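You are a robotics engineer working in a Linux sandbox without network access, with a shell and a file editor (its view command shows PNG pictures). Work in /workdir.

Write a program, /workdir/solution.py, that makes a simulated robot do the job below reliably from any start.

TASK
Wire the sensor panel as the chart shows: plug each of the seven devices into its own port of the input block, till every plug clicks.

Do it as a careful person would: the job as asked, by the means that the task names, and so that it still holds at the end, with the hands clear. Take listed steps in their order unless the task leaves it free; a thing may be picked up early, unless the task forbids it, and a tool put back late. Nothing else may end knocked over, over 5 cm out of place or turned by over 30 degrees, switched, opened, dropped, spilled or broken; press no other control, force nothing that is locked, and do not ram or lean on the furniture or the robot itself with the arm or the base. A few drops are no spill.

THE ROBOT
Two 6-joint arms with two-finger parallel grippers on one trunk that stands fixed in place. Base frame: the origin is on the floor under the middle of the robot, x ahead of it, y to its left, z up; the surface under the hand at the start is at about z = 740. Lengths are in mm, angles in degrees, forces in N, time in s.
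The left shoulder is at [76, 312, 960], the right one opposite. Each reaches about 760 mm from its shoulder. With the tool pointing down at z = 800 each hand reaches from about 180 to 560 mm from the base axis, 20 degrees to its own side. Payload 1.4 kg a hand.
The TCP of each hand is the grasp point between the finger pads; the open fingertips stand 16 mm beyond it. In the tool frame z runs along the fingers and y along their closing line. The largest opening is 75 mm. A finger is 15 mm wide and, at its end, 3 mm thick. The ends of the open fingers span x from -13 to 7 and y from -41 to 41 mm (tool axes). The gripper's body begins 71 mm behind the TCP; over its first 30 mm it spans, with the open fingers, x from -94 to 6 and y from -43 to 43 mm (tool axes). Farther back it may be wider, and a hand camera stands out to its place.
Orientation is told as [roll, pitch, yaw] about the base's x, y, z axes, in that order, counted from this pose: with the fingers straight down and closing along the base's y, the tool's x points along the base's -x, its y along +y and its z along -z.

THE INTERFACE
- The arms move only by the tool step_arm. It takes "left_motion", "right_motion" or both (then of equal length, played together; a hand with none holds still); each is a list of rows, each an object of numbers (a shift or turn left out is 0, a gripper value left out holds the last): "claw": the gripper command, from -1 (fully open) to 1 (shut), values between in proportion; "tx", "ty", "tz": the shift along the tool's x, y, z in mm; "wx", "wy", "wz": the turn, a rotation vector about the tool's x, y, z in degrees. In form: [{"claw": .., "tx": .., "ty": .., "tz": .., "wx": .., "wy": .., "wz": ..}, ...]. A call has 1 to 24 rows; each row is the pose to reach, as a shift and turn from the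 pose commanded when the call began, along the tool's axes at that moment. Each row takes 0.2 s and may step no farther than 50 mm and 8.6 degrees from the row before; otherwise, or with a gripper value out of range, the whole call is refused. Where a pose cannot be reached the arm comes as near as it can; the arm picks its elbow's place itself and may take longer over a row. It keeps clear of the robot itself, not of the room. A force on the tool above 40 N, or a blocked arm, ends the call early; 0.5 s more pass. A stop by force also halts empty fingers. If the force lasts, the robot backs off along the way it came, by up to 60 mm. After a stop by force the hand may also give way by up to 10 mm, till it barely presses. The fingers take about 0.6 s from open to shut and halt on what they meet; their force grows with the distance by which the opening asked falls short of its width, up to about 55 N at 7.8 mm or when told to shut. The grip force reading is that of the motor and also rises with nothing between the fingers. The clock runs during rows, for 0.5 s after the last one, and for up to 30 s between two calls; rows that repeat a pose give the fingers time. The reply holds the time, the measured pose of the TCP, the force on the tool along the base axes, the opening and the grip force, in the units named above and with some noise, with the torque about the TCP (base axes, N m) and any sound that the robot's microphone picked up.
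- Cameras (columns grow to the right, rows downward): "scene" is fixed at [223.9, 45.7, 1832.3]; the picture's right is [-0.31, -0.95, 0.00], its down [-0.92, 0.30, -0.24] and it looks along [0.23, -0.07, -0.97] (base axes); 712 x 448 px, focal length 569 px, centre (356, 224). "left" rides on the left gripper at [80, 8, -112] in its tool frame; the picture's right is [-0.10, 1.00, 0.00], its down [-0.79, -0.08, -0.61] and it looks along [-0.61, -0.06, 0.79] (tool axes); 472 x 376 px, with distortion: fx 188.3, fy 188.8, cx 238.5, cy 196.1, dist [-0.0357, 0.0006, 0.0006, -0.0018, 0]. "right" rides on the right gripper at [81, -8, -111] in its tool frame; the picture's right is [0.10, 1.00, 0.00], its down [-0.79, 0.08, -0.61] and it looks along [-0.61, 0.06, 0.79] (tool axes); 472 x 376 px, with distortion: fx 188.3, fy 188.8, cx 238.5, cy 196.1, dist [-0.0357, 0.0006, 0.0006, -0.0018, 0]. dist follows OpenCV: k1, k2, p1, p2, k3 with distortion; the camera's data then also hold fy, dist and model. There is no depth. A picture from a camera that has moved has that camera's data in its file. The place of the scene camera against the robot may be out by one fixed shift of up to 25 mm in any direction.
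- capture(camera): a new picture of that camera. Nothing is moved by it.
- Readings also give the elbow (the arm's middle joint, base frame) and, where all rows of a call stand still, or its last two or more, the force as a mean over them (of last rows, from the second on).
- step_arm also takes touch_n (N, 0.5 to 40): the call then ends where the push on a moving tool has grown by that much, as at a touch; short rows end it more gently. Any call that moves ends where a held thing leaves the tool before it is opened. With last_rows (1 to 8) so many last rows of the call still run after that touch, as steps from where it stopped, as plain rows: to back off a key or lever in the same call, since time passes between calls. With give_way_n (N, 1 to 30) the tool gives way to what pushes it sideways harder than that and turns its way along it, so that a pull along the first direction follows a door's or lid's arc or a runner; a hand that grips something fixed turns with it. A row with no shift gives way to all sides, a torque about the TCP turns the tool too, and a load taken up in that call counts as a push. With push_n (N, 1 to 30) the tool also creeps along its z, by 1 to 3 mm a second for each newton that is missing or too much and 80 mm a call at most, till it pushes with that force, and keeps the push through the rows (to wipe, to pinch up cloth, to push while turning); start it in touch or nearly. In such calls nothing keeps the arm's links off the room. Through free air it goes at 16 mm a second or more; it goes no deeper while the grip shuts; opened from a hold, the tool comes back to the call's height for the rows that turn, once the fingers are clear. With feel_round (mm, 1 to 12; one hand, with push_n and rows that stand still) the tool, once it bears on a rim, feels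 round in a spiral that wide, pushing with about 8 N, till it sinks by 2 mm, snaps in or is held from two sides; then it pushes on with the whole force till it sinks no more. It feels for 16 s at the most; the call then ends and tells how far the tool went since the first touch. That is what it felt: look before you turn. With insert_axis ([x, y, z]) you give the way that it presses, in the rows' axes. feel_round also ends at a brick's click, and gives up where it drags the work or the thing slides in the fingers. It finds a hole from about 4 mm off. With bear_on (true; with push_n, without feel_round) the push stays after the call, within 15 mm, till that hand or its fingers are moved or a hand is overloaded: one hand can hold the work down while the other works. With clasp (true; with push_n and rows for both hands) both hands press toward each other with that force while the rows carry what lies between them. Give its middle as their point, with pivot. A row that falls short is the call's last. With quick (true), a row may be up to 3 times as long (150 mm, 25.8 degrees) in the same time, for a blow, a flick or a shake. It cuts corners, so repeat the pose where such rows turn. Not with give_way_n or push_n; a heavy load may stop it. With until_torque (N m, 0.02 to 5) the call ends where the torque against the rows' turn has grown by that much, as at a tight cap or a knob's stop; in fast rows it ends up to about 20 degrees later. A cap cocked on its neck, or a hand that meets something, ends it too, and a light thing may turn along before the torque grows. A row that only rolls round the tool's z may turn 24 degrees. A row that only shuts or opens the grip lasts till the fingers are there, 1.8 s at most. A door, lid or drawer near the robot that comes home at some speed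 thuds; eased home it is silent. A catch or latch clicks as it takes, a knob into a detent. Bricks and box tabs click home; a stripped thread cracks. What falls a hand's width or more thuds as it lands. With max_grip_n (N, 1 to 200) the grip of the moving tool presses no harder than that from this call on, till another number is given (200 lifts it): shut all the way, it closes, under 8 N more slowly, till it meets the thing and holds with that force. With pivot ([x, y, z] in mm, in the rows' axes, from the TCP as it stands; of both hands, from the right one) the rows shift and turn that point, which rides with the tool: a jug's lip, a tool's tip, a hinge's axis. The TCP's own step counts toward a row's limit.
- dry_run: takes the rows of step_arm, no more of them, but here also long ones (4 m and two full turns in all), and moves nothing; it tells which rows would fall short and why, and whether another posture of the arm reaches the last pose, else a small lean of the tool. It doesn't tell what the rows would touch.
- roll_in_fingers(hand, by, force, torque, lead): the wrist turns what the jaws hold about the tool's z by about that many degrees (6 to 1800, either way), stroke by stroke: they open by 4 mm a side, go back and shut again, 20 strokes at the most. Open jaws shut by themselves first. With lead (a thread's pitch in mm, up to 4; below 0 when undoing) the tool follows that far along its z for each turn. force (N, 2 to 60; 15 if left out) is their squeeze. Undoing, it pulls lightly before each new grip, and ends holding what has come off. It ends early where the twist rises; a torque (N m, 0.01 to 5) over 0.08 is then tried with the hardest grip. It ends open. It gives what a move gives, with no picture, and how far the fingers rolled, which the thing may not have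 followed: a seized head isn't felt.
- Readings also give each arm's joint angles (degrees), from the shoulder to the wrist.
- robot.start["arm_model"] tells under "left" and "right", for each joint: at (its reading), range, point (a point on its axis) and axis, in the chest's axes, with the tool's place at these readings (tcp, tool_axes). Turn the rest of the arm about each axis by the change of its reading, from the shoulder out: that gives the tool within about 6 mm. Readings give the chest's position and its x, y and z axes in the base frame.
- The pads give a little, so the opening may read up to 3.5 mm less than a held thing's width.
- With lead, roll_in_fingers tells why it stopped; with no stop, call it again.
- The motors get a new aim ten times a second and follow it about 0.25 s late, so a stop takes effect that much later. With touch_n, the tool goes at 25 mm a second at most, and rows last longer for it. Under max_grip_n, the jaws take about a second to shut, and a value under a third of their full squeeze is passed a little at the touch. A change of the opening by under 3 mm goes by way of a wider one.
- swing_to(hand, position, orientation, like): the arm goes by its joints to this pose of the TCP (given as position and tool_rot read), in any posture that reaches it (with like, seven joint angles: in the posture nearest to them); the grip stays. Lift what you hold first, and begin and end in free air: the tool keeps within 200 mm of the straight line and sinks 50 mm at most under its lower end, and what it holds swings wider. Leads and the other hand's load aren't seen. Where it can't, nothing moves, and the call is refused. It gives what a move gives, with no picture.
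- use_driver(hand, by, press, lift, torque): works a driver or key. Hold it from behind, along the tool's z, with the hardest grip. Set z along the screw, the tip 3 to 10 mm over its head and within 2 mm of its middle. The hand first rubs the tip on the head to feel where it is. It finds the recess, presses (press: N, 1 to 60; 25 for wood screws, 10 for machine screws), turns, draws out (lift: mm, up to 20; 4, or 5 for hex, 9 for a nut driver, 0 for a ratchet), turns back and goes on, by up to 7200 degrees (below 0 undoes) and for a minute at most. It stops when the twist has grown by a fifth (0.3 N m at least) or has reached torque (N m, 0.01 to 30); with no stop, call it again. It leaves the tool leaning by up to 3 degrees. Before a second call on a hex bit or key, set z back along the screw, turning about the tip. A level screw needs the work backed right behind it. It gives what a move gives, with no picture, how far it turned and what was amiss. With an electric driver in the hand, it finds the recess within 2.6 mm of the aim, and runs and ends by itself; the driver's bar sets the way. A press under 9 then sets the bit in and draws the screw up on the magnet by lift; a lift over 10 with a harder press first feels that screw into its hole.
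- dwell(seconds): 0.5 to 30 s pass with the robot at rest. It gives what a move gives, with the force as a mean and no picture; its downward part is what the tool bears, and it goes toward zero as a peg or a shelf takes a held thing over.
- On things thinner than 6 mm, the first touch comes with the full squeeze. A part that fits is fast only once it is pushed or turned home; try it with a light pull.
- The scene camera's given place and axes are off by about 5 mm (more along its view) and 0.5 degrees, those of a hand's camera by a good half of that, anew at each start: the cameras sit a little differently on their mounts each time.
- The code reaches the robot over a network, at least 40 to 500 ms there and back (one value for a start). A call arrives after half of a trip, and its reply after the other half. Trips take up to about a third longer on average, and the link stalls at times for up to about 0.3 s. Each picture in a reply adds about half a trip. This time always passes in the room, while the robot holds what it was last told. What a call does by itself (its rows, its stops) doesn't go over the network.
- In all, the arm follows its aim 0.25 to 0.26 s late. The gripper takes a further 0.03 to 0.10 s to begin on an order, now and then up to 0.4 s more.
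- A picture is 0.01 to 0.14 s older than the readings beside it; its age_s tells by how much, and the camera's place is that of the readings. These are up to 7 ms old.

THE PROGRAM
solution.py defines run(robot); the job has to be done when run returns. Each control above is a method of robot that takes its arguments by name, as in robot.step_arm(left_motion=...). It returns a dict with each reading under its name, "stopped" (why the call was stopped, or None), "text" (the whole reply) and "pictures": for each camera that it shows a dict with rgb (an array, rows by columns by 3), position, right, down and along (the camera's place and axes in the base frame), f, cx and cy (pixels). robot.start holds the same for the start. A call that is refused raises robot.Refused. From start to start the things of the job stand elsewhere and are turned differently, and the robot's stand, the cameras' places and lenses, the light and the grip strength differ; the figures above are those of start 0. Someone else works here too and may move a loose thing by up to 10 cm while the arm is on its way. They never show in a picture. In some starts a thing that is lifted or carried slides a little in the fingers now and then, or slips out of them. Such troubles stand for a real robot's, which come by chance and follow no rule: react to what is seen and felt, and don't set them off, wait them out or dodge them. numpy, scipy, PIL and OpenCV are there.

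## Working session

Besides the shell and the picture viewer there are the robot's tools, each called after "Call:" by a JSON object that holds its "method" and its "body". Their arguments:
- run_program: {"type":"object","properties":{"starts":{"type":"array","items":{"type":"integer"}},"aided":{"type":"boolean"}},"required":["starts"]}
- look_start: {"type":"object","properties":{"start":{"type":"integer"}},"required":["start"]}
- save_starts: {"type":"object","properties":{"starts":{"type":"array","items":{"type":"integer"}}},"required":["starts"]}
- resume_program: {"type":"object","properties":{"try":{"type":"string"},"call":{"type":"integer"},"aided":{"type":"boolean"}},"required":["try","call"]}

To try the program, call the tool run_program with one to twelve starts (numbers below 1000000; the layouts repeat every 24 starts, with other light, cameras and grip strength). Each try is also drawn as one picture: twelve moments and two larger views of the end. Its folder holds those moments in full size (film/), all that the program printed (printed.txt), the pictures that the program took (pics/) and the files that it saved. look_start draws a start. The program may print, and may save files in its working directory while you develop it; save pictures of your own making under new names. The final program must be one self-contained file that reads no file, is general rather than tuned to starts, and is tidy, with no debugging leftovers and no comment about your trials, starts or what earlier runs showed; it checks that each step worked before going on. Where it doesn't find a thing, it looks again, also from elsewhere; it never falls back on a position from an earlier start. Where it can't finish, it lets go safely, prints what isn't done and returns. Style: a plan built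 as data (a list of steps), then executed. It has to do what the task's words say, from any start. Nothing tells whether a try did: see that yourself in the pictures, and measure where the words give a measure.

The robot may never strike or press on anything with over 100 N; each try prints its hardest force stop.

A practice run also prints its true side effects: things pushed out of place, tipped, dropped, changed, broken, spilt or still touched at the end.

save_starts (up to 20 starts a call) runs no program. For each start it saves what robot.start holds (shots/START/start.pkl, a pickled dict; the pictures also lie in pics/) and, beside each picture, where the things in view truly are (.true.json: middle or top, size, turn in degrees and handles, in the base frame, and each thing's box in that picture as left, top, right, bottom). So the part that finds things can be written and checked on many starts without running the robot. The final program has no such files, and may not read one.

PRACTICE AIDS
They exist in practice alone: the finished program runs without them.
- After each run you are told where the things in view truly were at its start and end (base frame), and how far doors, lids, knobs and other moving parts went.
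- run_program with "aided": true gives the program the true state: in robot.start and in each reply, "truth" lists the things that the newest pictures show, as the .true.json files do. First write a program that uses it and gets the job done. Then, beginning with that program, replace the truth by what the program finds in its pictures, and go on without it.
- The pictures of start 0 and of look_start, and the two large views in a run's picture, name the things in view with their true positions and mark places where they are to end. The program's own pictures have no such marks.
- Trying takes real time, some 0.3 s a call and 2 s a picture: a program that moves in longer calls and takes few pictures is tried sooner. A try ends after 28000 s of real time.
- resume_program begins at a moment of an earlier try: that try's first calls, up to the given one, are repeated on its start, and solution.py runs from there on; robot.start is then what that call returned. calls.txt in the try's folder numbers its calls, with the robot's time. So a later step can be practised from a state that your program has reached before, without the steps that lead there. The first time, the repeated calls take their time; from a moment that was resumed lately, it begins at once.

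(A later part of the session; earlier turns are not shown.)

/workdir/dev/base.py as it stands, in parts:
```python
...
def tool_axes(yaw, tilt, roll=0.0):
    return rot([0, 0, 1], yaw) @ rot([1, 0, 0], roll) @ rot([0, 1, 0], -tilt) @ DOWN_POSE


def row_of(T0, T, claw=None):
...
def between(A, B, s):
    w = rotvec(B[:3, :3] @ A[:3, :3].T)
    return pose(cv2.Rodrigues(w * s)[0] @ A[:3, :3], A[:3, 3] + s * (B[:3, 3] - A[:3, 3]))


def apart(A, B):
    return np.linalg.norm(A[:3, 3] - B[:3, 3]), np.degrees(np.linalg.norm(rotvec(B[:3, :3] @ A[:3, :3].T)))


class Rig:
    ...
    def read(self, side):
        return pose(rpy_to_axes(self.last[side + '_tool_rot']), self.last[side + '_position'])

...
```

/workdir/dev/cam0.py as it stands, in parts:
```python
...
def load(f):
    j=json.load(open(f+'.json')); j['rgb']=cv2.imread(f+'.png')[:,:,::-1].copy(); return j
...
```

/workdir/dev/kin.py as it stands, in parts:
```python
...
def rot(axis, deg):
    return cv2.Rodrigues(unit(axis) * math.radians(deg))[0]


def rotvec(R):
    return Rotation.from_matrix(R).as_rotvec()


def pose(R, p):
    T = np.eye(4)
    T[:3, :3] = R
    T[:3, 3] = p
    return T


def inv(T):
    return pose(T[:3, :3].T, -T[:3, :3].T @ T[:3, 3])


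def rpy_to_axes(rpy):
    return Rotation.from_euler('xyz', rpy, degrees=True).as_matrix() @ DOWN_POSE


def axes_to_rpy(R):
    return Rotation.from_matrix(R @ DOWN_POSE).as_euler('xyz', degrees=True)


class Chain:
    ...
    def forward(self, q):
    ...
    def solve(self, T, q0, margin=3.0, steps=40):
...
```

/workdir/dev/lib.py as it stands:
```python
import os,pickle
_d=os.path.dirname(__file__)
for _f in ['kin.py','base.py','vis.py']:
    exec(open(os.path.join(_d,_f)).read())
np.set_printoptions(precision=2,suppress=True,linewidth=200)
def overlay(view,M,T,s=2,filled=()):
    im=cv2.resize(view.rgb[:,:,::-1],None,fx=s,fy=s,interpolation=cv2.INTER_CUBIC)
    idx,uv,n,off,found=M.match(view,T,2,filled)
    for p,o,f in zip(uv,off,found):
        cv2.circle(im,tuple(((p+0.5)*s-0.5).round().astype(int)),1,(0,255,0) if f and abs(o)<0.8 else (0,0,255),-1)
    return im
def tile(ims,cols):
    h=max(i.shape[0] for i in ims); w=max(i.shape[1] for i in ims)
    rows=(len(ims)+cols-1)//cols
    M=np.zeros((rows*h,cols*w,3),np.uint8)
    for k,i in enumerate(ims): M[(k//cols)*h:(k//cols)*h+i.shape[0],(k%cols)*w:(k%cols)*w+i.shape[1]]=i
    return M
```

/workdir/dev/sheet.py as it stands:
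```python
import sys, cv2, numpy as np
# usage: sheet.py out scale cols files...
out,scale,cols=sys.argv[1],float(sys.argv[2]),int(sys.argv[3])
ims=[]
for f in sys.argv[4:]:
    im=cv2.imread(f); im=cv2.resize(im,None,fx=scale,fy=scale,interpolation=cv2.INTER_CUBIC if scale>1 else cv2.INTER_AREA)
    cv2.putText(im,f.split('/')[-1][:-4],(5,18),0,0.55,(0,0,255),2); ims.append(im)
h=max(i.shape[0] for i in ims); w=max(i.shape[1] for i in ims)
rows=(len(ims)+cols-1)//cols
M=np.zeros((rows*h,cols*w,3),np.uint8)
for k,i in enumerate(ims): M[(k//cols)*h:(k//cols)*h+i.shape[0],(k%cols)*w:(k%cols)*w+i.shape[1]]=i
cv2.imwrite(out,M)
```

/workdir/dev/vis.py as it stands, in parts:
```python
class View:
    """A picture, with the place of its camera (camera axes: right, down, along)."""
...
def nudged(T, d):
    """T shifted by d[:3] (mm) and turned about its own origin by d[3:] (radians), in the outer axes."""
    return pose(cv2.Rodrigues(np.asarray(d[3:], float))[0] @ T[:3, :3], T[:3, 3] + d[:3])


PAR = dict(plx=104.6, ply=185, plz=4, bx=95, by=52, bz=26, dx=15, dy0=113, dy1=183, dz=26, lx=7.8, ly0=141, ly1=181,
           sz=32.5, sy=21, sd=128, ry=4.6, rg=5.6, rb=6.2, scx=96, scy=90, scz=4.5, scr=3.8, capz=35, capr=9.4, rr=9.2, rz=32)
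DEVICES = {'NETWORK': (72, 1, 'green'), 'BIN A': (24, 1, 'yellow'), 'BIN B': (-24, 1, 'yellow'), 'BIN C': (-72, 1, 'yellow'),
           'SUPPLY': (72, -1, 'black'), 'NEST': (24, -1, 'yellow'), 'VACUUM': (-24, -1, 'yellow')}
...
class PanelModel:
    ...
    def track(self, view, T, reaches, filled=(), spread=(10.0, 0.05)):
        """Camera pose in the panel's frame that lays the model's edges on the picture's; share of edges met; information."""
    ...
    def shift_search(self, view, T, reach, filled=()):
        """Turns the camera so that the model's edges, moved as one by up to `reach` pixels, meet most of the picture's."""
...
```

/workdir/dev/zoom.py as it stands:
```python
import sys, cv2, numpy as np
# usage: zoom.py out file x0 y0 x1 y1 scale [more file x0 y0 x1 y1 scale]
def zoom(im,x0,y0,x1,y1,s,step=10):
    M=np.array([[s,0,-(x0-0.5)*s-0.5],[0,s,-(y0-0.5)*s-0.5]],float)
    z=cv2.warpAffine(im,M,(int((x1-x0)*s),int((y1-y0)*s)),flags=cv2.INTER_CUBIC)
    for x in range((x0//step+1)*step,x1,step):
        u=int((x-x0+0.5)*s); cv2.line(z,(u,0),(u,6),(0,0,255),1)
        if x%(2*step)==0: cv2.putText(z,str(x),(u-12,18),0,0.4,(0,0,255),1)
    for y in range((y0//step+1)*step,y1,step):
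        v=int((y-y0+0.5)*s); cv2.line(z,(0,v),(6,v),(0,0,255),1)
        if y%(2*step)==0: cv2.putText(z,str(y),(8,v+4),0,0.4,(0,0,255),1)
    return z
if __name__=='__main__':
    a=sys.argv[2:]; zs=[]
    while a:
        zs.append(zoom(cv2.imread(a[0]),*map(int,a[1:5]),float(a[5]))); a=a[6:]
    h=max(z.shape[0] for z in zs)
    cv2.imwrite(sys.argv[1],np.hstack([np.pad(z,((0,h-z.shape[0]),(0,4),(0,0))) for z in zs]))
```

View /workdir/tmp/a.png

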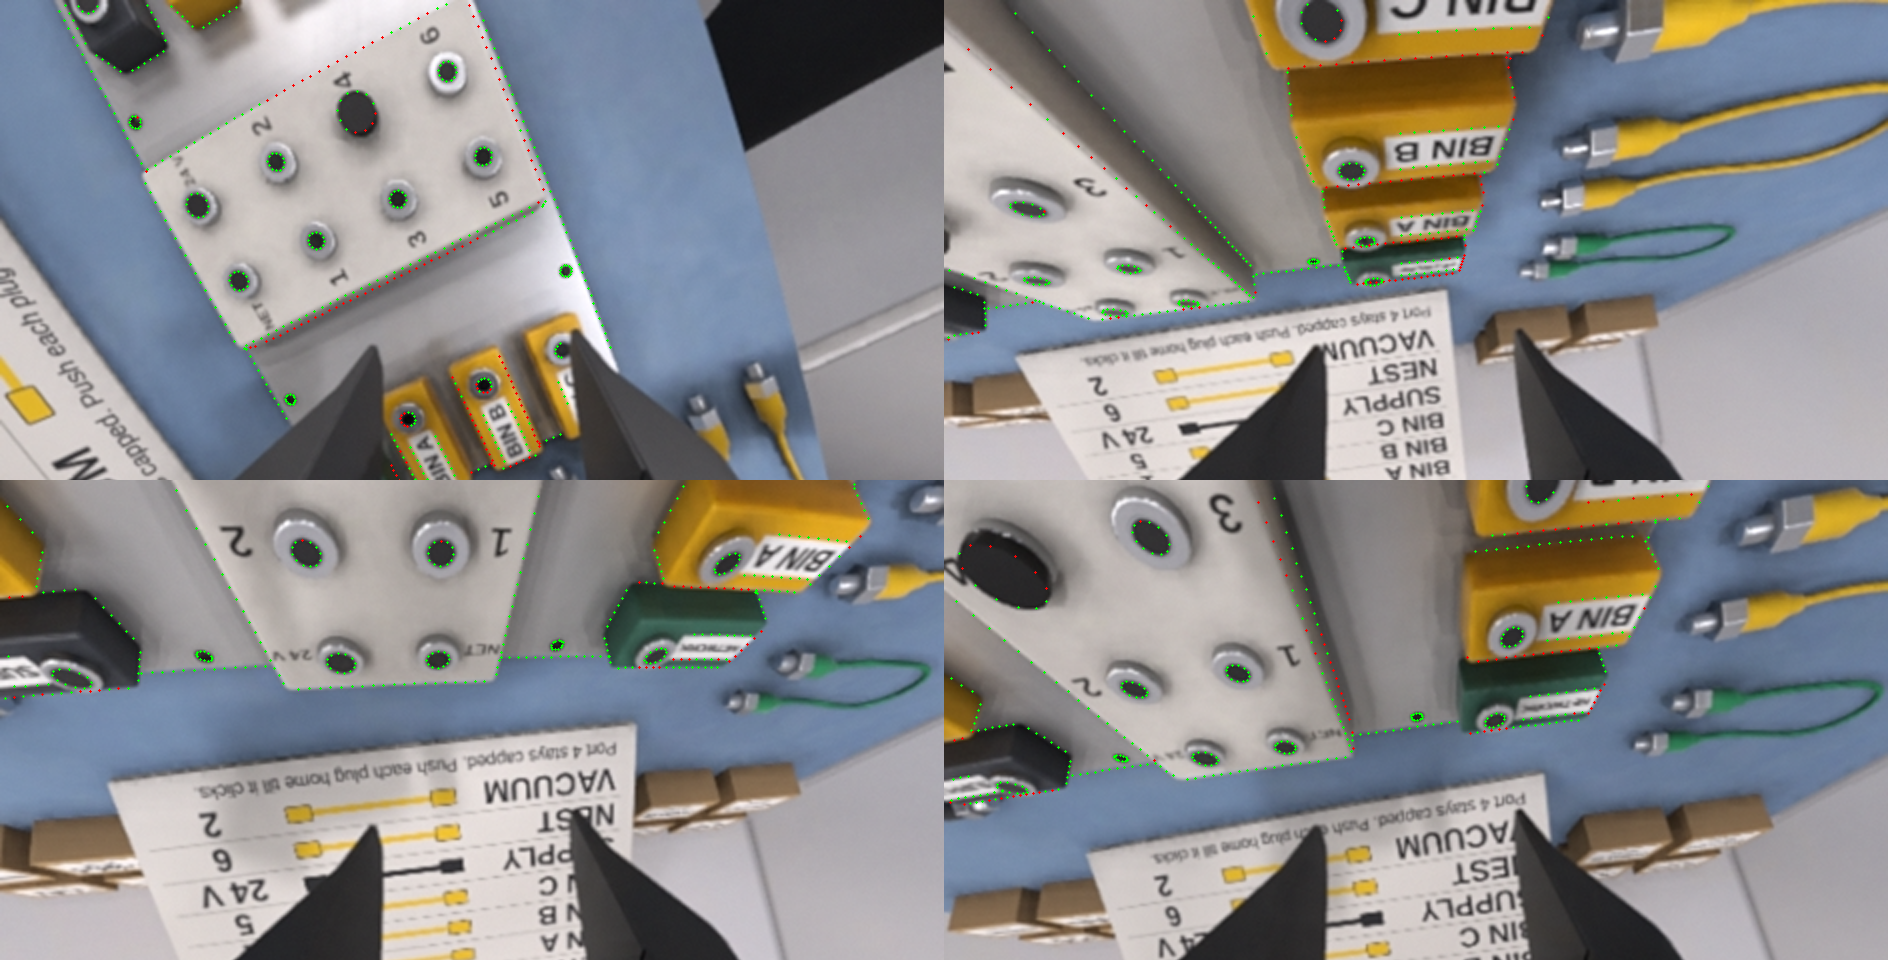

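```bash
cd /workdir; python3 - <<'E'
s=open('dev/vis.py').read()
a=s.index('PAR = dict'); b=s.index('DEVICES =')
s=s[:a]+"""PAR = dict(plx=104.6, ply=184.5, plz=4, bx=95.2, by=51.5, bz=25.8, dx=14.9, dy0=113, dy1=181.5, dz=26, lx=8.3, ly0=141, ly1=181,
           sz=31.6, sy=21, sd=127.9, ry=4.2, rg=5.05, rb=5.9, scx=96, scy=90, scz=4.0, scr=3.35, capz=36.6, capr=9.1)
"""+s[b:]
open('dev/vis.py','w').write(s)
E
cat > tmp/arm.py <<'E'
import sys; sys.path.insert(0,'dev')
from lib import *
from scipy.optimize import least_squares
M=PanelModel()
mask=np.zeros((376,472),np.uint8)
cv2.fillPoly(mask,[np.array([[186,166],[98,256],[120,376],[350,376],[390,262],[288,158],[281,165],[288,255],[194,255],[193,172]])],1)
run=sys.argv[1]; s,log=pickle.load(open(run+'/log.pkl','rb')); ch=Chain(s,'left')
PT=pose(rot([0,0,1],float(sys.argv[4])),[float(sys.argv[2]),float(sys.argv[3]),740])
D=[]; pq=ch.at; corr=np.zeros(6)
for i,l in enumerate(log):
    if l[0]=='step_arm':
        r=l[2]; R=pose(rpy_to_axes(r['left_tool_rot']),r['left_position']); q=ch.solve(R,np.array(r['left_joint angles'])[ch.JOINTS],0)[0]; qc=ch.solve(l[4],q,0)[0]; sg=np.clip((qc-q)/0.5,-1,1)
    if l[0]!='capture': continue
    v=View(l[2]['pictures']['left']); v.blind=mask>0
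    best=None
    for c in ([corr] if D else [])+[np.zeros(6)]:
        T=M.shift_search(v,inv(PT)@nudged(v.told,c),30)
        c=M.track(v,T,[10,8,8,6,5,4,3,2,2,2])
        if best is None or c[1]>best[1]: best=c
    T,ql,info=best
    W=PT@T
    if ql>0.55:
        corr=np.r_[(W-v.told)[:3,3],rotvec(W[:3,:3]@v.told[:3,:3].T)]
        D.append((q,sg,T,info,v.told,R))
    else: print('lost',i,ql)
mount=inv(D[0][5])@D[0][4]; print(mount, np.std([(inv(d[5])@d[4])[:3,3] for d in D],0))
def grav(q):
    F,P,A=ch.forward(q)
    com=[(P[1]+P[2])/2,(P[2]+P[3])/2,(P[3]+P[4])/2,P[4],P[5]*0.7+0.3*F[:3,3]]; m=[1.5,1.0,0.45,0.35,0.8]
    return np.array([sum(mm*9.81e-3*np.cross(c-P[j],[0,0,-1])@A[j] for k,(c,mm) in enumerate(zip(com,m)) if k+1>=j) for j in range(6)])
G=[grav(d[0]) for d in D]; print('grav range',np.min(G,0),np.max(G,0))
def fit(use):
    def res(x,raw=False):
        out=[];rw=[]
        P=pose(rot([0,0,1],x[3]+1e-9),x[:3])@PT
        for (q,sg,T,info,told,R),g in zip(D,G):
            dq=x[4:10]+x[16:22]*g+x[22:28]*sg+x[28:34]*np.tanh(g/0.05)+x[34:40]*(q-ch.at)/100
            C=inv(P)@ch.forward(q+dq)[0]@inv(ch.forward(q)[0])@told@nudged(np.eye(4),x[10:16]*[1,1,1,.01745,.01745,.01745])
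            e=np.r_[(T-C)[:3,3],rotvec(T[:3,:3]@C[:3,:3].T)]
            cov=np.linalg.inv(info)*0.3+np.diag([0.3]*3+[0.002]*3)**2
            out+=list(np.linalg.cholesky(np.linalg.inv(cov)).T@e); rw.append(np.r_[(T@inv(mount)-C@inv(mount))[:3,3],np.degrees(e[3:])])
        if raw: return np.array(rw)
        sig=np.r_[30,30,2,10,[3]*6,[3]*3,[.4]*3,[1 if 'g' in use else 1e-4]*6,[1 if 'b' in use else 1e-4]*6,[1 if 't' in use else 1e-4]*6,[1 if 's' in use else 1e-4]*6]
        return np.r_[out,x/sig]
    r=least_squares(res,np.zeros(40),x_scale='jac',method='lm'); x=r.x
    print(use,'cost',round(r.cost),'tcp rms',res(x,True).std(0)); print('  panel',x[:4],'off',x[4:10],'mount',x[10:16]); print('  g',x[16:22],'b',x[22:28],'t',x[28:34],'s',x[34:40])
for u in ['','g','gb','gbt','gbts']: fit(u)
E
python3 tmp/arm.py runs/005_start16 474.7 31.4 -0.2
```

```text
[[  -0.09   -0.79   -0.61   80.08]
 [   1.     -0.07   -0.05    6.62]
 [  -0.     -0.61    0.79 -110.31]
 [   0.      0.      0.      1.  ]] [0.81 0.73 0.91]
grav range [ 0.    6.23  4.37  0.07 -0.3  -0.  ] [ 0.   12.79  5.98  1.22  0.37  0.  ]
 cost 367 tcp rms [0.97 1.09 0.87 0.24 0.21 0.15]
  panel [-8.46  3.02  6.83  1.19] off [-0.37 -0.93  1.27  3.22  2.73 -0.46] mount [ 0.21  1.5   3.36  0.15 -0.64 -0.17]
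  g [ 0.  0.  0.  0. -0. -0.] b [-0. -0.  0. -0. -0. -0.] t [ 0. -0.  0.  0. -0. -0.] s [-0.  0. -0. -0.  0.  0.]
g cost 341 tcp rms [0.86 1.08 0.88 0.22 0.18 0.14]
  panel [-8.04  2.93  9.6   1.2 ] off [-0.34 -1.5   1.6   3.59  2.73 -0.44] mount [ 0.41  1.88  3.45 -0.05 -0.66 -0.25]
  g [ 0.    0.05 -0.15  0.45 -0.86 -0.04] b [-0. -0.  0. -0. -0. -0.] t [ 0. -0.  0.  0. -0. -0.] s [-0. -0. -0.  0. -0.  0.]
gb cost 298 tcp rms [0.87 1.03 0.73 0.22 0.17 0.11]
  panel [-7.68  3.04  9.19  1.24] off [-0.32 -1.49  1.03  3.47  2.74 -0.4 ] mount [ 0.46  2.35  3.2  -0.04 -0.62 -0.3 ]
  g [ 0.    0.06 -0.04  0.39 -0.86  0.01] b [-0.1  -0.11 -0.05 -0.05 -0.05 -0.13] t [ 0. -0.  0.  0. -0.  0.] s [-0. -0. -0.  0. -0.  0.]
gbt cost 291 tcp rms [0.84 1.05 0.71 0.21 0.16 0.1 ]
  panel [-7.5   2.66  8.69  1.27] off [-0.31 -1.26  0.99  1.86  2.67 -0.4 ] mount [ 0.17  2.23  3.4  -0.06 -0.68 -0.37]
  g [ 0.    0.06 -0.05  0.31  0.35  0.  ] b [-0.1  -0.11 -0.05 -0.03 -0.02 -0.12] t [ 0.   -0.14  0.11  1.67 -0.33  0.04] s [-0. -0. -0.  0. -0.  0.]
gbts cost 283 tcp rms [0.79 1.05 0.72 0.21 0.16 0.11]
  panel [-6.59  2.28  7.45  1.4 ] off [-0.24 -1.2   2.16  1.78  2.65 -0.4 ] mount [ 0.21  2.42  3.   -0.15 -0.67 -0.38]
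  g [ 0.    0.12 -0.29  0.82 -0.14 -0.01] b [-0.08 -0.11 -0.05 -0.02 -0.02 -0.11] t [ 0.   -0.13  0.24  1.43 -0.38 -0.27] s [-0.36 -1.56 -0.5   0.49 -0.56  0.01]
```

```bash
cd /workdir; cat > tmp/kp.py <<'E'
import sys; sys.path.insert(0,'dev')
from lib import *
for run in ['runs/005_start16','runs/005_start15']:
    s,log=pickle.load(open(run+'/log.pkl','rb')); ch=Chain(s,'left')
    E=[];Tq=[];Q=[]
    for i,l in enumerate(log):
        if len(l)<5 or i>=58: continue
        r=l[2]; R=pose(rpy_to_axes(r['left_tool_rot']),r['left_position']); q=np.array(r['left_joint angles'])[ch.JOINTS]; qc=ch.solve(l[4],q,0)[0]
        F,P,A=ch.forward(q)
        tau=np.cross(A,F[:3,3]-P)@np.array(r['left_ft_force'])/1000+A@np.array(r['left_torque'])
        E.append(qc-q);Tq.append(tau)
    E=np.array(E);Tq=np.array(Tq)
    for j in range(6):
        a=np.polyfit(Tq[:,j],E[:,j],1); print(j,a,'res',np.std(E[:,j]-np.polyval(a,Tq[:,j])).round(2),'range',E[:,j].min().round(2),E[:,j].max().round(2),Tq[:,j].min().round(2),Tq[:,j].max().round(2))
    print(np.c_[E,Tq][[0,1,3,4,5,6,9,10,11,12,13,14,-3,-2,-1]])
E
python3 tmp/kp.py
```

```text
0 [-0.06 -0.14] res 0.25 range -0.72 0.49 -1.61 2.01
1 [ 0.17 -0.12] res 0.99 range -1.98 1.65 -1.48 1.62
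2 [-0.4  -0.18] res 0.24 range -1.84 1.11 -2.85 3.17
3 [0.38 0.11] res 0.58 range -1.34 1.66 -2.36 2.36
4 [-0.64 -0.67] res 0.55 range -1.29 1.0 -0.4 0.52
5 [0.48 0.1 ] res 0.67 range -1.48 1.34 -0.67 0.54
[[ 0.29  1.31 -1.16 -0.86  0.29  1.3  -0.38  1.24  3.04  2.03  0.22 -0.16]
 [-0.4   0.88  1.11 -0.9  -1.07  1.34  0.06 -1.48 -1.58 -0.63 -0.31  0.12]
 [-0.28  1.46 -1.04  0.19 -0.98  0.78  1.84  1.09  2.84  1.96 -0.02 -0.52]
 [-0.26  1.45 -1.42  0.91 -0.99  0.62  1.97  1.02  3.17  2.27 -0.11 -0.64]
 [-0.15  1.65 -1.74  1.26 -0.99  0.66  2.01  0.83  3.16  2.36 -0.14 -0.67]
 [-0.1   1.2  -0.8   0.9  -0.99  0.59  1.07  0.01  1.2   1.03 -0.1  -0.35]
 [-0.41 -1.01  0.39 -0.49 -0.97  0.22 -1.29 -0.77 -2.41 -1.74  0.23  0.38]
 [-0.42 -1.95  0.68 -0.48 -0.97  0.2  -1.54 -0.29 -2.75 -2.25  0.44  0.49]
 [-0.45 -1.98  0.85 -0.65 -0.96  0.05 -1.61 -0.2  -2.85 -2.36  0.46  0.54]
 [-0.32 -1.15 -0.82  0.02 -0.97  0.2   0.75  1.25  1.05  0.3   0.27 -0.12]
 [-0.21 -0.32 -1.09  0.7  -0.98  0.23  0.79  1.62  2.19  1.07  0.41 -0.34]
 [-0.45 -0.17 -1.27  0.96 -0.96  0.05  0.93  1.49  1.69  0.73  0.31 -0.21]
 [-0.72 -1.22  0.66 -1.34 -1.29  0.78 -0.59 -0.36 -2.29 -1.5   0.26  0.25]
 [-0.35  1.63 -1.84  1.66  0.55 -1.21  1.48  0.87  2.87  2.   -0.29 -0.36]
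 [ 0.17 -1.86  0.59 -0.73 -0.87  1.23 -1.31 -0.14 -2.63 -1.95  0.52  0.39]]
0 [-0.1  -0.19] res 0.21 range -0.57 0.33 -2.11 2.22
1 [ 0.06 -0.23] res 0.98 range -2.04 1.45 -1.04 1.95
2 [-0.42  0.11] res 0.23 range -1.66 1.31 -2.71 3.43
3 [ 0.45 -0.42] res 0.58 range -2.0 1.53 -2.0 2.3
4 [-0.23 -0.77] res 0.59 range -1.44 1.05 -0.34 0.54
5 [0.35 0.18] res 0.69 range -1.47 1.3 -0.67 0.47
[[ 0.19  0.64 -1.06 -0.49  0.29  0.99 -0.33  1.1   2.93  1.99  0.2  -0.13]
 [-0.48  1.12  0.59 -1.14 -1.18  1.16 -0.23 -0.98 -0.58 -0.   -0.05 -0.04]
 [-0.36  1.4  -0.96 -0.44 -1.09  0.79  1.58  0.43  2.24  1.78 -0.14 -0.44]
 [-0.24  1.19 -0.76  0.2  -1.09  0.84  2.22  0.74  2.68  1.98 -0.24 -0.56]
 [-0.12  1.4  -1.09  0.65 -1.09  0.98  1.75  1.51  3.43  2.3   0.15 -0.67]
 [-0.17  1.04 -0.32  0.38 -1.09  0.82  0.75  0.08  1.27  1.04  0.   -0.39]
 [-0.38 -0.96  1.16 -1.22 -1.08  0.44 -1.14 -0.7  -2.07 -1.45  0.21  0.34]
 [-0.5  -1.73  1.29 -1.21 -1.07  0.3  -1.07 -0.71 -2.56 -1.88  0.16  0.43]
 [-0.52 -2.04  1.23 -1.28 -1.07  0.18 -1.2   0.04 -2.35 -2.    0.41  0.47]
 [-0.39 -1.31 -0.13 -0.72 -1.08  0.32  0.36  1.48  0.92  0.09  0.45 -0.08]
 [-0.28 -0.57 -0.33 -0.22 -0.98  0.45  1.15  1.27  2.06  1.17  0.21 -0.36]
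 [-0.42 -0.43 -0.51  0.04 -0.97  0.17  1.44  1.26  1.89  0.99  0.1  -0.35]
 [-0.1  -1.17  0.95 -2.   -1.19  1.3  -0.26 -0.42 -2.03 -1.27  0.1   0.17]
 [-0.23  1.37 -1.66  1.53  0.75 -1.1   1.2   1.02  2.89  1.98 -0.19 -0.3 ]
 [ 0.18 -1.43  0.78 -1.33 -0.8   1.21 -1.15  0.   -2.15 -1.63  0.54  0.31]]
```

```bash
cd /workdir; cat > dev/arm.py <<'E'


FRICTION_BAND = np.array([0.35, 1.3, 1.0, 0.95, 0.95, 0.9])     # degrees by which each joint trails its aim
LINK_MASS = np.array([1.5, 1.0, 0.45, 0.35, 0.8])


def claw_for(gap):
    return float(np.clip(1 - 2 * gap / 75, -1, 1))


class Arm:
    """One arm: its readings, its aim, and a model of where its camera truly is, in the panel's frame."""

    SPREAD = np.r_[[8.0] * 3, [0.01] * 3, np.radians([1, 1.5, 1.5, 3, 3, 3]), np.radians([0.01, 0.15, 0.3, 0.8, 0.8, 0.01]),
                   np.radians([0.15] * 6), [2.5] * 3, [0.006] * 3]

    def __init__(self, link, side):
        self.link, self.side = link, side
        start = link.robot.start
        self.chain = Chain(start, side)
        self.q = self.chain.at.copy()
        self.slack = np.zeros(6)
        self.aim = self.reading()
        self.q = self.chain.solve(self.aim, self.q, 0)[0]
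        self.mount = inv(self.aim) @ View(start['pictures'][side]).told
        self.fingers = self.mount.copy()
        self.base = np.eye(4)
        self.x = np.zeros(30)
        self.sightings = []
        self.drift = np.zeros(6)

    def reading(self):
        last = self.link.last
        return pose(rpy_to_axes(last[self.side + '_tool_rot']), last[self.side + '_position'])

    def load(self, q):
        F, P, A = self.chain.forward(q)
        centres = np.array([(P[1] + P[2]) / 2, (P[2] + P[3]) / 2, (P[3] + P[4]) / 2, P[4], 0.7 * P[5] + 0.3 * F[:3, 3]])
        lever = centres[None] - P[:, None]
        arm = lever[..., 0] * A[:, None, 1] - lever[..., 1] * A[:, None, 0]
        return (arm * np.triu(np.ones((6, 5)), -1)) @ LINK_MASS * 9.81e-3

    def camera(self, q, slack, jacobian=False):
        x, load = self.x, self.load(q)
        F, P, A = self.chain.forward(q + np.degrees(x[6:12] + x[12:18] * load + x[18:24] * slack))
        B = self.base @ nudged(np.eye(4), x[:6])
        C = B @ F @ self.mount @ nudged(np.eye(4), x[24:])
        if not jacobian:
            return C
        P, A, p, R = P @ B[:3, :3].T + B[:3, 3], A @ B[:3, :3].T, C[:3, 3], C[:3, :3]
        joints = np.vstack([np.cross(A, p - P).T, A.T])
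        S, zero = self.base[:3, :3], np.zeros((3, 3))
        return C, np.hstack([np.block([[S, np.cross(S.T, p - B[:3, 3]).T], [zero, S]]), joints, joints * load,
                             joints * slack, np.block([[R, zero], [zero, R]])])

    def learn(self, q, T, info):
        cov = np.linalg.inv(info + 1e-6 * np.eye(6)) * 0.4 + np.diag([0.5] * 3 + [0.003] * 3) ** 2
        self.sightings.append((q, self.slack.copy(), T, np.linalg.inv(cov)))
        for _ in range(2):
            H = np.diag(self.SPREAD ** -2.0)
            g = -H @ self.x
            for q, slack, T, W in self.sightings[-60:]:
                C, J = self.camera(q, slack, True)
                e = gap_between(C, T)
                W = W / (1 + e @ W @ e / 25)
                H, g = H + J.T @ W @ J, g + J.T @ W @ e
            self.x = self.x + np.linalg.solve(H, g)

    def tool(self, q=None, slack=None):
        q, slack = (self.q, self.slack) if q is None else (q, np.zeros(6) if slack is None else slack)
        return nudged(self.camera(q, slack), self.drift) @ inv(self.fingers)

    def joints_for(self, T, q0=None, margin=3.0):
        """Joint readings that put the fingers at T, and by how much they miss it."""
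        q = self.q if q0 is None else q0
        for _ in range(3):
            q, miss = self.chain.solve(self.chain.forward(q)[0] @ inv(self.tool(q)) @ T, q, margin)
        return q, miss

    def refresh(self):
        self.q = self.chain.solve(self.reading(), np.array(self.link.last[self.side + '_joint angles'])[Chain.JOINTS], 0)[0]
        self.slack = np.clip((self.chain.solve(self.aim, self.q, 0)[0] - self.q) / 0.5, -1, 1)

    def send(self, aims, claw=None, **options):
        while aims:
            part, aims = aims[:24], aims[24:]
            reply = self.link.call('step_arm', **{self.side + '_motion': [row_of(self.aim, A, claw) for A in part]}, **options)
            self.aim = part[-1]
            cut = bool(reply['stopped']) or 'out of reach' in reply['text']
            if cut:
                self.aim = self.reading()
            self.refresh()
            if cut:
                break
        return reply

    def follow(self, joints, claw=None, mm=30, deg=6, hold=1, **options):
        """Moves through the joint waypoints; each joint's aim leads by its friction band."""
        aims, before, last = [], self.q, self.aim
        for q in joints:
            step = q - before
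            d, a = apart(self.chain.forward(before)[0], self.chain.forward(q)[0])
            n = max(1, math.ceil(max(d / mm, a / deg, np.abs(step).max() / (1.3 * deg))))
            for s in np.arange(1, n + 1) / n:
                goal = before + s * step + FRICTION_BAND * np.clip(step / 0.15, -1, 1)
                A = self.chain.forward(np.clip(goal, self.chain.lo + 0.7, self.chain.hi - 0.7))[0]
                d, a = apart(last, A)
                parts = math.ceil(max(d / 48, a / 8.3, 1e-6))
                aims += [between(last, A, (i + 1) / parts) for i in range(parts)]
                last = A
            before = q
        return self.send(aims + [last] * hold, claw, **options)

    def line(self, T, **options):
        start, q, joints = self.tool(), self.q, []
        d, a = apart(start, T)
        n = max(1, math.ceil(max(d / 25, a / 12)))
        for s in np.arange(1, n + 1) / n:
            q, miss = self.joints_for(between(start, T, s), q)
            joints.append(q)
        if miss > 1:
            print('   miss', round(miss, 1))
        return self.follow(joints, **options)

    def grip(self, gap, rows=3, **options):
        return self.send([self.aim] * rows, claw_for(gap), **options)


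def gap_between(A, B):
    return np.r_[B[:3, 3] - A[:3, 3], rotvec(B[:3, :3] @ A[:3, :3].T)]


class Link:
    def __init__(self, robot):
        self.robot = robot
        self.last = dict(robot.start)
        self.log = []
        self.out = open('trace.txt', 'w')

    def say(self, *a):
        print(*a, file=self.out, flush=True)

    def call(self, name, **kw):
        r = getattr(self.robot, name)(**kw)
        self.last.update(r)
        self.log.append((name, kw, r))
        if name != 'capture':
            side = 'left' if 'left_motion' in kw else 'right'
            extra = [l for l in r['text'].split('\n') if not l.startswith(('left_', 'right_', 'chest', 't:', 'left joints', 'right joints'))]
            self.say(f'#{len(self.log)} {name} {side} t={r.get("t")}', r[side + '_position'], r[side + '_tool_rot'], 'F', r[side + '_ft_force'], 'gap', r[side + '_finger_gap'], r[side + '_grasp_force'],
                     {k: v for k, v in kw.items() if 'motion' not in k} or '', r['stopped'] or '', extra or '')
        return r

    def save(self):
        pickle.dump((self.robot.start, self.log), open('log.pkl', 'wb'))


FINGER_MASK = np.zeros((376, 472), np.uint8)
cv2.fillPoly(FINGER_MASK, [np.array([[186, 160], [90, 256], [120, 376], [350, 376], [395, 262], [288, 155], [281, 165], [288, 255], [194, 255], [193, 168]])], 1)
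PANEL = PanelModel()
np.set_printoptions(precision=2, suppress=True, linewidth=200)


def look(arm, learn=True, filled=()):
    view = View(arm.link.call('capture', camera=arm.side)['pictures'][arm.side])
    view.blind = FINGER_MASK > 0
    q = arm.chain.solve(view.told @ inv(arm.mount), arm.q, 0)[0]
    arm.q = q
    T0 = arm.camera(q, arm.slack)
    n = len(arm.sightings)
    T = PANEL.shift_search(view, T0, 40 if n == 0 else 15, filled) if n < 5 else T0
    T, share, info = PANEL.track(view, T, [10, 8, 8, 6, 5, 4, 3, 2, 2] if n < 5 else [6, 5, 4, 3, 2, 2], filled, (10, 0.05) if n < 5 else (3, 0.015))
    arm.drift = np.zeros(6)
    if share > 0.5:
        if learn:
            arm.learn(q, T, info)
        arm.drift = gap_between(arm.camera(q, arm.slack), T)
    view.T = nudged(arm.camera(q, arm.slack), arm.drift)
    e = gap_between(T0, T)
    X = arm.tool()
    arm.link.say(f'#{len(arm.link.log)} look {arm.side} share {share:.2f} surprise', e[:3], np.degrees(e[3:]), 'tool', X[:3, 3], axes_to_rpy(X[:3, :3]))
    arm.link.log[-1] += (view.T,)
    return view
E
cat > dev/exp3.py <<'E'

def setup(robot):
    link = Link(robot)
    L, R = Arm(link, 'left'), Arm(link, 'right')
    PT = pose(rot([0, 0, 1], -0.2), [474, 33.5, 740])
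    L.base = R.base = inv(PT)
    for yaw, tilt, p in [(30, 0, [-80, 120, 170]), (0, 30, [-20, 60, 130]), (-30, 40, [20, 0, 130]), (20, 50, [0, 100, 120]), (60, -10, [-30, 0, 130]), (90, -25, [-20, 80, 110]), (100, -25, [20, 200, 90])]:
        L.line(pose(tool_axes(yaw, tilt), p)); look(L)
    for yaw, tilt, p in [(0, 0, [-100, -200, 170]), (0, 30, [-20, -100, 130]), (40, 30, [0, -100, 130]), (70, 25, [-20, -150, 150])]:
        R.line(pose(tool_axes(yaw, tilt), p)); look(R)
    link.say(L.x[:3], np.degrees(L.x[6:12]), L.x[24:27], R.x[:3], np.degrees(R.x[6:12]), R.x[24:27])
    return link, L, R, PT

def run(robot):
    link, L, R, PT = setup(robot)
    try:
        c = (inv(PT) @ [524, 288, 748, 1])[:3]
        yaw = 99.2
        a = rot([0, 0, 1], yaw - 90) @ [0, -1, 0]
        Rg = tool_axes(yaw, -30)
        corner = c + a * (26.5 - 19) + [0, 0, 0.5]
        G = pose(Rg, corner - Rg @ [7, 0, 16])
        up = lambda T, h: pose(T[:3, :3], T[:3, 3] + [0, 0, h])
        L.line(up(G, 35), claw=claw_for(34)); look(L)
        L.line(up(G, 12), mm=8); look(L)
        L.line(G, mm=4); look(L)
        L.grip(0, 5); look(L)
        L.line(up(G, 40), mm=15); look(L); link.call('capture', camera='scene')
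        s = PANEL.sockets['1']
        Ri = tool_axes(-20, 60)
        I = pose(Ri, s + [0, 0, 19] - Ri @ [7, 0, 16])
        L.line(pose(tool_axes(60, 0), [20, 200, 110])); look(L); link.call('capture', camera='scene')
        L.line(up(I, 40)); look(L); look(R); link.call('capture', camera='scene')
        L.line(up(I, 15), mm=8); look(L); look(R)
    finally:
        link.save()
E
cat dev/kin.py dev/base.py dev/vis.py dev/arm.py dev/exp3.py > solution.py; sed -i "s/\['kin.py','base.py','vis.py'\]/['kin.py','base.py','vis.py','arm.py']/" dev/lib.py
```

```text
(no output)
```

Call:
{"method": "run_program", "body": {"starts": [16]}}

```text
start 16: the program ran to its end; ended at 63 s after 43 calls; force stops 0; side effects: sp plug bin a a is still touched; sp plug bin a a does not stay where it was left; picture: runs/006_start16/film.png
truly, at the start (base frame, mm): green lead middle [617.0, 403.0, 743.0]; green plug middle [629.0, 307.0, 748.0], turned -3.0 degrees; green plug middle [587.0, 311.0, 748.0], turned -3.0 degrees; yellow lead middle [492.0, 379.0, 743.0]; yellow plug middle [524.0, 288.0, 748.0], turned 9.0 degrees; yellow plug middle [483.0, 283.0, 748.0], turned 9.0 degrees; yellow lead middle [397.0, 358.0, 743.0]; yellow plug middle [429.0, 267.0, 748.0], turned 9.0 degrees; yellow plug middle [388.0, 262.0, 748.0], turned 9.0 degrees; yellow lead middle [295.0, 350.0, 743.0]; yellow plug middle [327.0, 259.0, 748.0], turned 9.0 degrees; yellow plug middle [285.0, 254.0, 748.0], turned 9.0 degrees; black lead middle [582.0, -289.0, 743.0]; black plug middle [595.0, -193.0, 748.0], turned 7.0 degrees; black plug middle [553.0, -197.0, 748.0], turned 7.0 degrees; yellow lead middle [491.0, -307.0, 743.0]
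truly, at the end (base frame, mm): green lead middle [617.0, 403.0, 743.0]; green plug middle [629.0, 307.0, 748.0], turned -3.0 degrees; green plug middle [587.0, 311.0, 748.0], turned -3.0 degrees; yellow lead middle [547.0, 134.0, 831.0]; yellow plug middle [502.0, 55.0, 811.0], turned -169.0 degrees; yellow plug middle [489.0, 238.0, 756.0], turned 128.0 degrees; yellow lead middle [397.0, 358.0, 743.0]; yellow plug middle [429.0, 267.0, 748.0], turned 9.0 degrees; yellow plug middle [388.0, 262.0, 748.0], turned 9.0 degrees; yellow lead middle [295.0, 350.0, 743.0]; yellow plug middle [285.0, 254.0, 748.0], turned 9.0 degrees; black lead middle [582.0, -289.0, 743.0]; black plug middle [595.0, -193.0, 748.0], turned 7.0 degrees; black plug middle [553.0, -197.0, 748.0], turned 7.0 degrees; yellow lead middle [491.0, -307.0, 743.0]; yellow plug middle [512.0, -213.0, 748.0], turned 2.0 degrees
```

```bash
cd /workdir; R=runs/006_start16; cat $R/trace.txt | cut -c1-170; cat $R/printed.txt; python3 dev/sheet.py tmp/a.png 1.2 3 $(ls $R/pics/*.png | tail -13 | grep -v scene | tail -9)
```

```text
#1 step_arm left t=4.0 [394.1, 151.4, 908.0] [-0.2, 0.6, 29.6] F [-8.8, 4.5, -2.6] gap 74.7 0.0   
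#2 look left share 0.45 surprise [ 3.23 12.79 -4.99] [ 0.94  1.66 -1.31] tool [-80.3  117.23 167.87] [-0.18  0.59 30.07]
#3 step_arm left t=7.5 [451.2, 95.0, 863.7] [0.4, -28.9, -0.4] F [6.5, -3.2, 0.7] gap 74.7 0.0   
#4 look left share 0.26 surprise [-9.92  0.37 -9.28] [3.37 0.86 2.28] tool [-22.43  61.3  123.6 ] [  0.39 -29.11  -0.35]
#5 step_arm left t=10.4 [492.2, 34.8, 867.1] [-0.4, -39.5, -29.9] F [-8.0, 5.1, -0.2] gap 74.7 0.1   
#6 look left share 0.79 surprise [ 5.16  3.92 -3.21] [4.21 2.15 0.31] tool [ 22.75   8.67 114.06] [  2.73 -35.54 -31.65]
#7 step_arm left t=14.1 [471.1, 126.9, 865.2] [-7.5, -50.6, 25.1] F [7.0, -3.6, -2.4] gap 74.7 0.0   
#8 look left share 0.73 surprise [-1.01  2.31 -3.46] [-0.36 -0.63 -0.56] tool [ -0.86 102.33 114.14] [ -0.73 -50.3   20.25]
#9 step_arm left t=19.0 [442.0, 28.7, 879.8] [-3.0, 12.4, 60.8] F [-11.4, 5.1, -2.1] gap 74.7 0.1   
#10 look left share 0.90 surprise [-1.85  2.98 -2.  ] [-0.43 -0.27 -0.06] tool [-33.41   2.22 128.18] [-0.01 10.   60.1 ]
#11 step_arm left t=22.2 [455.6, 112.3, 862.2] [-1.6, 27.7, 90.3] F [9.3, -0.4, -1.3] gap 74.7 0.0   
#12 look left share 0.82 surprise [-0.4  -0.45  0.71] [-0.42 -0.17  0.14] tool [-21.55  80.04 106.09] [ 0.78 24.72 90.63]
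#13 step_arm left t=24.9 [496.8, 238.8, 844.3] [-2.4, 27.2, 100.1] F [-8.9, -2.3, 0.3] gap 74.7 0.2   
#14 look left share 0.79 surprise [1.48 1.28 1.28] [-1.13  0.23  0.14] tool [ 19.76 201.47  90.58] [  0.76  25.33 100.52]
#15 step_arm right t=29.1 [371.3, -166.1, 906.7] [0.4, 0.6, -0.2] F [-8.9, -4.4, -2.9] gap 75.0 0.1   
#16 look right share 0.83 surprise [ 4.47 -6.02 -2.04] [0.61 2.19 1.73] tool [-102.57 -202.15  162.39] [1.01 2.85 1.57]
#17 step_arm right t=32.1 [452.5, -61.6, 876.4] [1.0, -31.6, -2.8] F [1.8, 0.5, 3.0] gap 75.0 0.1   
#18 look right share 0.83 surprise [ 1.39 -3.52 -1.33] [-0.85  0.24  0.3 ] tool [ -20.14 -102.81  125.64] [ -1.07 -29.55   0.6 ]
#19 step_arm right t=35.3 [470.7, -60.7, 879.2] [0.0, -31.8, 37.2] F [-9.1, -3.5, -2.0] gap 75.0 0.1   
#20 look right share 0.84 surprise [-2.56  1.42 -0.25] [-0.04  0.15  0.22] tool [ -5.09 -98.52 127.92] [  0.15 -29.77  40.14]
#21 step_arm right t=38.1 [451.6, -114.0, 891.9] [-0.7, -25.0, 67.6] F [-0.4, 0.1, -4.8] gap 75.0 0.0   
#22 look right share 0.79 surprise [-1.67 -0.97 -0.22] [-0.4   0.24 -0.02] tool [ -26.03 -150.42  142.42] [  1.17 -24.04  69.63]
[14.17 -0.91 -4.73] [ 0.47  0.25  0.09  2.8   2.84 -0.65] [2.84 1.64 1.06] [ 5.94 -4.24 -0.64] [-0.63 -0.44  0.2   0.65 -1.17 -2.52] [2.48 0.35 1.97]
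#23 step_arm left t=40.6 [524.5, 302.5, 808.4] [-3.6, 30.9, 98.8] F [-10.5, -3.6, 1.7] gap 33.7 0.0   
#24 look left share 0.85 surprise [ 1.73 -0.46  0.48] [-0.34 -0.03  0.11] tool [ 48.86 261.14  55.55] [-0.11 29.41 99.44]
#25 step_arm left t=42.9 [524.3, 302.1, 784.2] [-3.8, 31.4, 98.2] F [2.4, 0.6, 2.9] gap 33.7 0.0   
#26 look left share 0.81 surprise [ 0.9  -0.87  0.51] [-0.17  0.09  0.09] tool [ 47.74 260.19  30.71] [ 0.16 29.78 99.17]
#27 step_arm left t=44.9 [522.6, 302.4, 771.8] [-3.3, 31.4, 98.6] F [-0.9, -1.2, 2.9] gap 33.7 0.0   
#28 look left share 0.82 surprise [ 0.86 -0.34  0.6 ] [-0.07  0.13  0.07] tool [ 47.19 260.69  19.59] [ 0.42 29.73 99.28]
#29 step_arm left t=47.4 [524.0, 303.1, 771.7] [-3.9, 31.5, 98.4] F [2.4, 0.0, 4.0] gap 14.0 54.9   
#30 look left share 0.81 surprise [ 0.02 -0.28  0.46] [ 0.03 -0.    0.05] tool [ 48.31 261.12  19.51] [-0.13 29.78 99.1 ]
#31 step_arm left t=49.6 [520.4, 301.0, 805.6] [-2.5, 31.7, 99.0] F [-1.2, -1.2, -4.0] gap 14.0 54.6   
#32 look left share 0.85 surprise [ 0.13  0.1  -0.95] [ 0.   -0.15  0.08] tool [ 44.32 259.91  50.65] [ 1.28 30.03 99.82]
#34 step_arm left t=53.6 [493.1, 230.4, 855.2] [-2.8, 1.0, 60.9] F [-2.5, 0.4, -4.7] gap 14.0 54.7   
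#35 look left share 0.71 surprise [-0.19  1.62  0.67] [-0.48 -0.22  0.16] tool [ 16.91 200.09 105.68] [ 0.76  0.72 59.92]
#37 step_arm left t=59.1 [480.2, 53.8, 852.9] [-4.7, -61.7, -16.9] F [1.5, -0.4, 3.5] gap 14.0 54.8   
#38 look left share 0.61 surprise [0.29 0.24 0.05] [ 0.24 -0.08 -0.06] tool [13.51 27.27 97.3 ] [  1.08 -58.59 -20.96]
#39 look right share 0.77 surprise [-0.02 -0.25  0.31] [-0.04  0.06  0.07] tool [ -22.72 -150.87  147.07] [  0.72 -24.6   69.91]
#41 step_arm left t=62.2 [478.9, 54.5, 830.7] [-5.7, -62.2, -15.7] F [1.0, 0.6, 3.9] gap 14.0 54.8   
#42 look left share 0.57 surprise [0.41 0.5  0.06] [ 0.15 -0.15  0.12] tool [11.68 28.12 74.42] [ -0.08 -58.79 -19.67]
#43 look right share 0.69 surprise [-0.22 -0.24  0.1 ] [-0.02 -0.01  0.02] tool [ -22.52 -150.92  147.52] [  0.62 -24.68  69.92]
```

View /workdir/tmp/a.png

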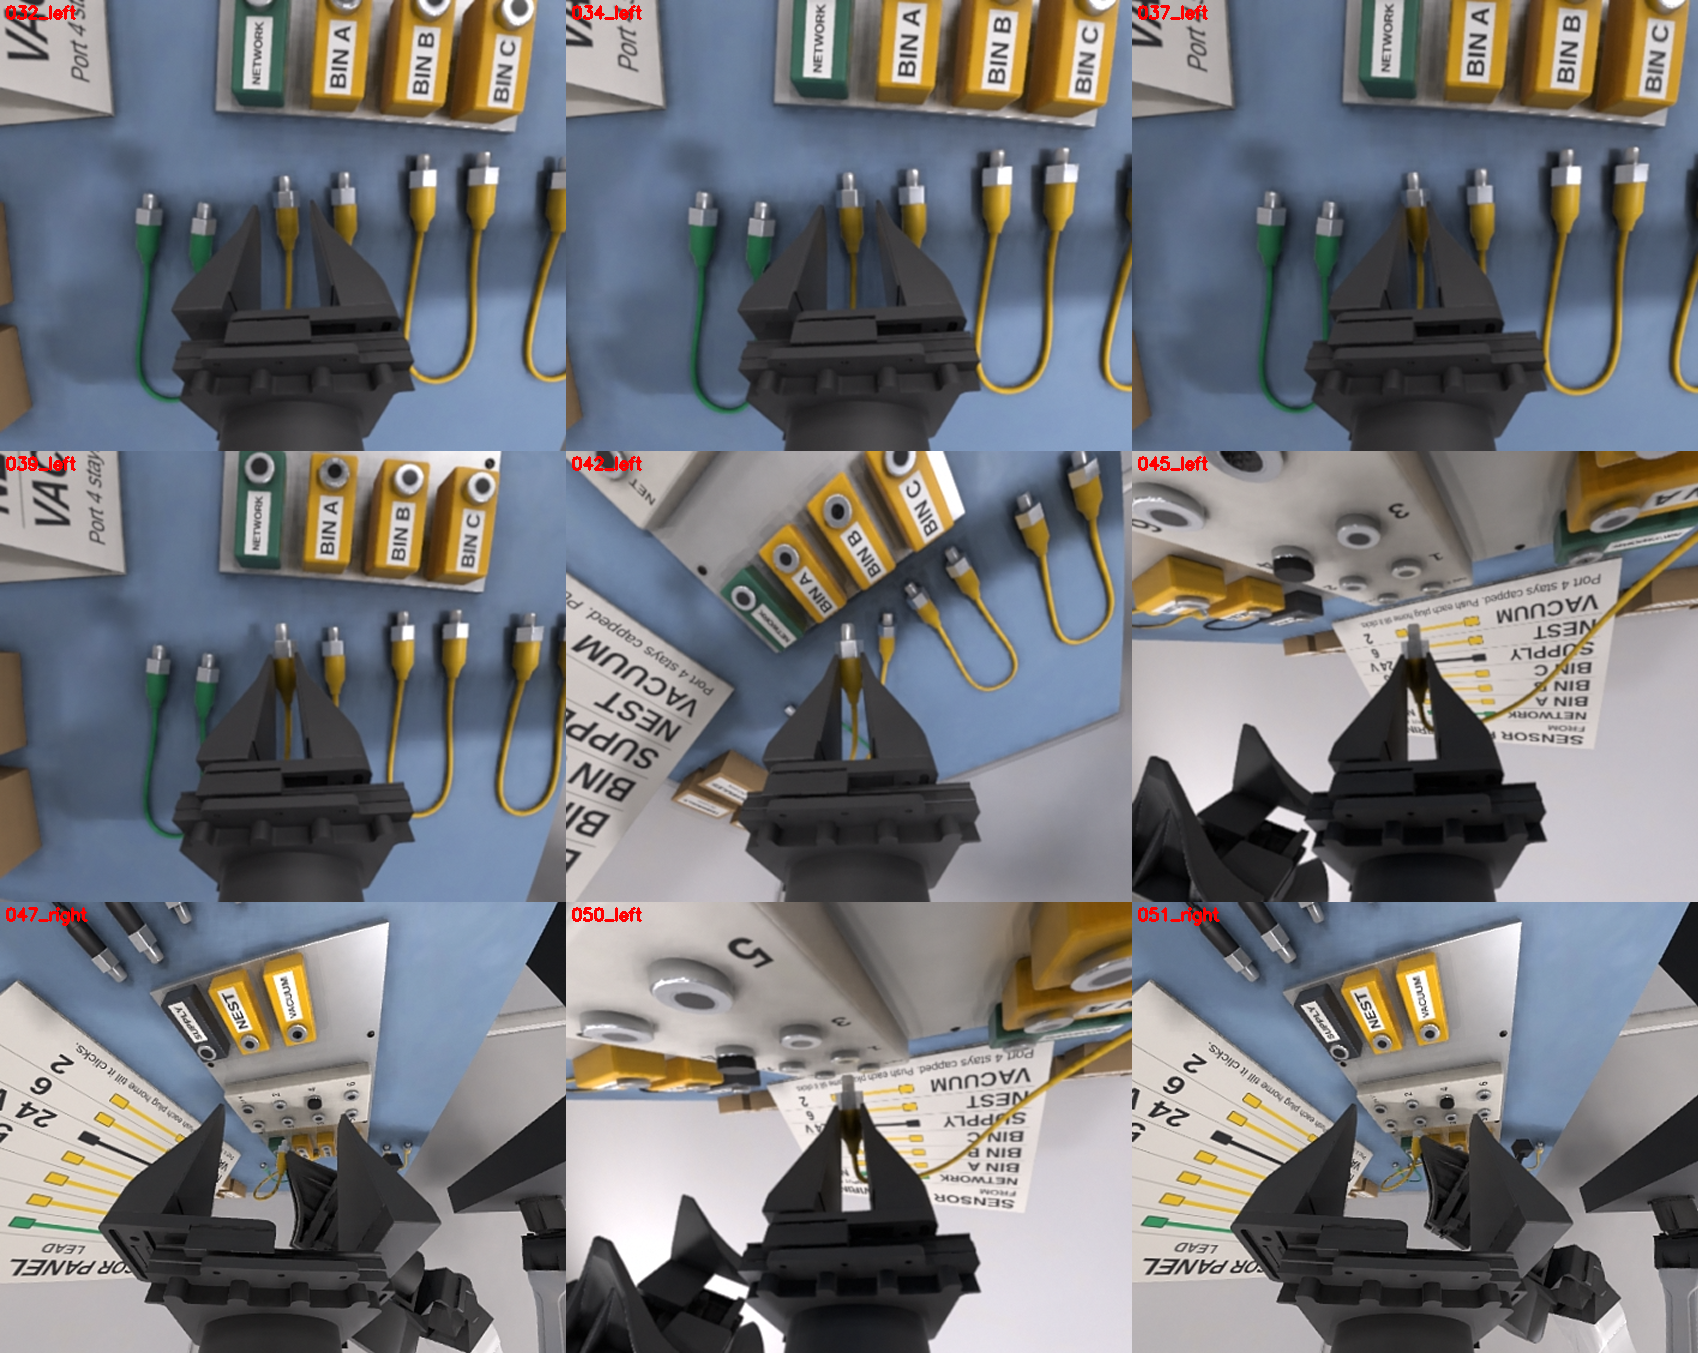

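```bash
cd /workdir; R=runs/006_start16; python3 dev/zoom.py tmp/a.png $R/pics/051_right.png 190 160 350 290 6 $R/pics/050_left.png 170 110 300 240 6; python3 dev/sheet.py tmp/b.png 1.0 2 $(ls $R/pics/*scene.png | tail -2)
```

```text
(no output)
```

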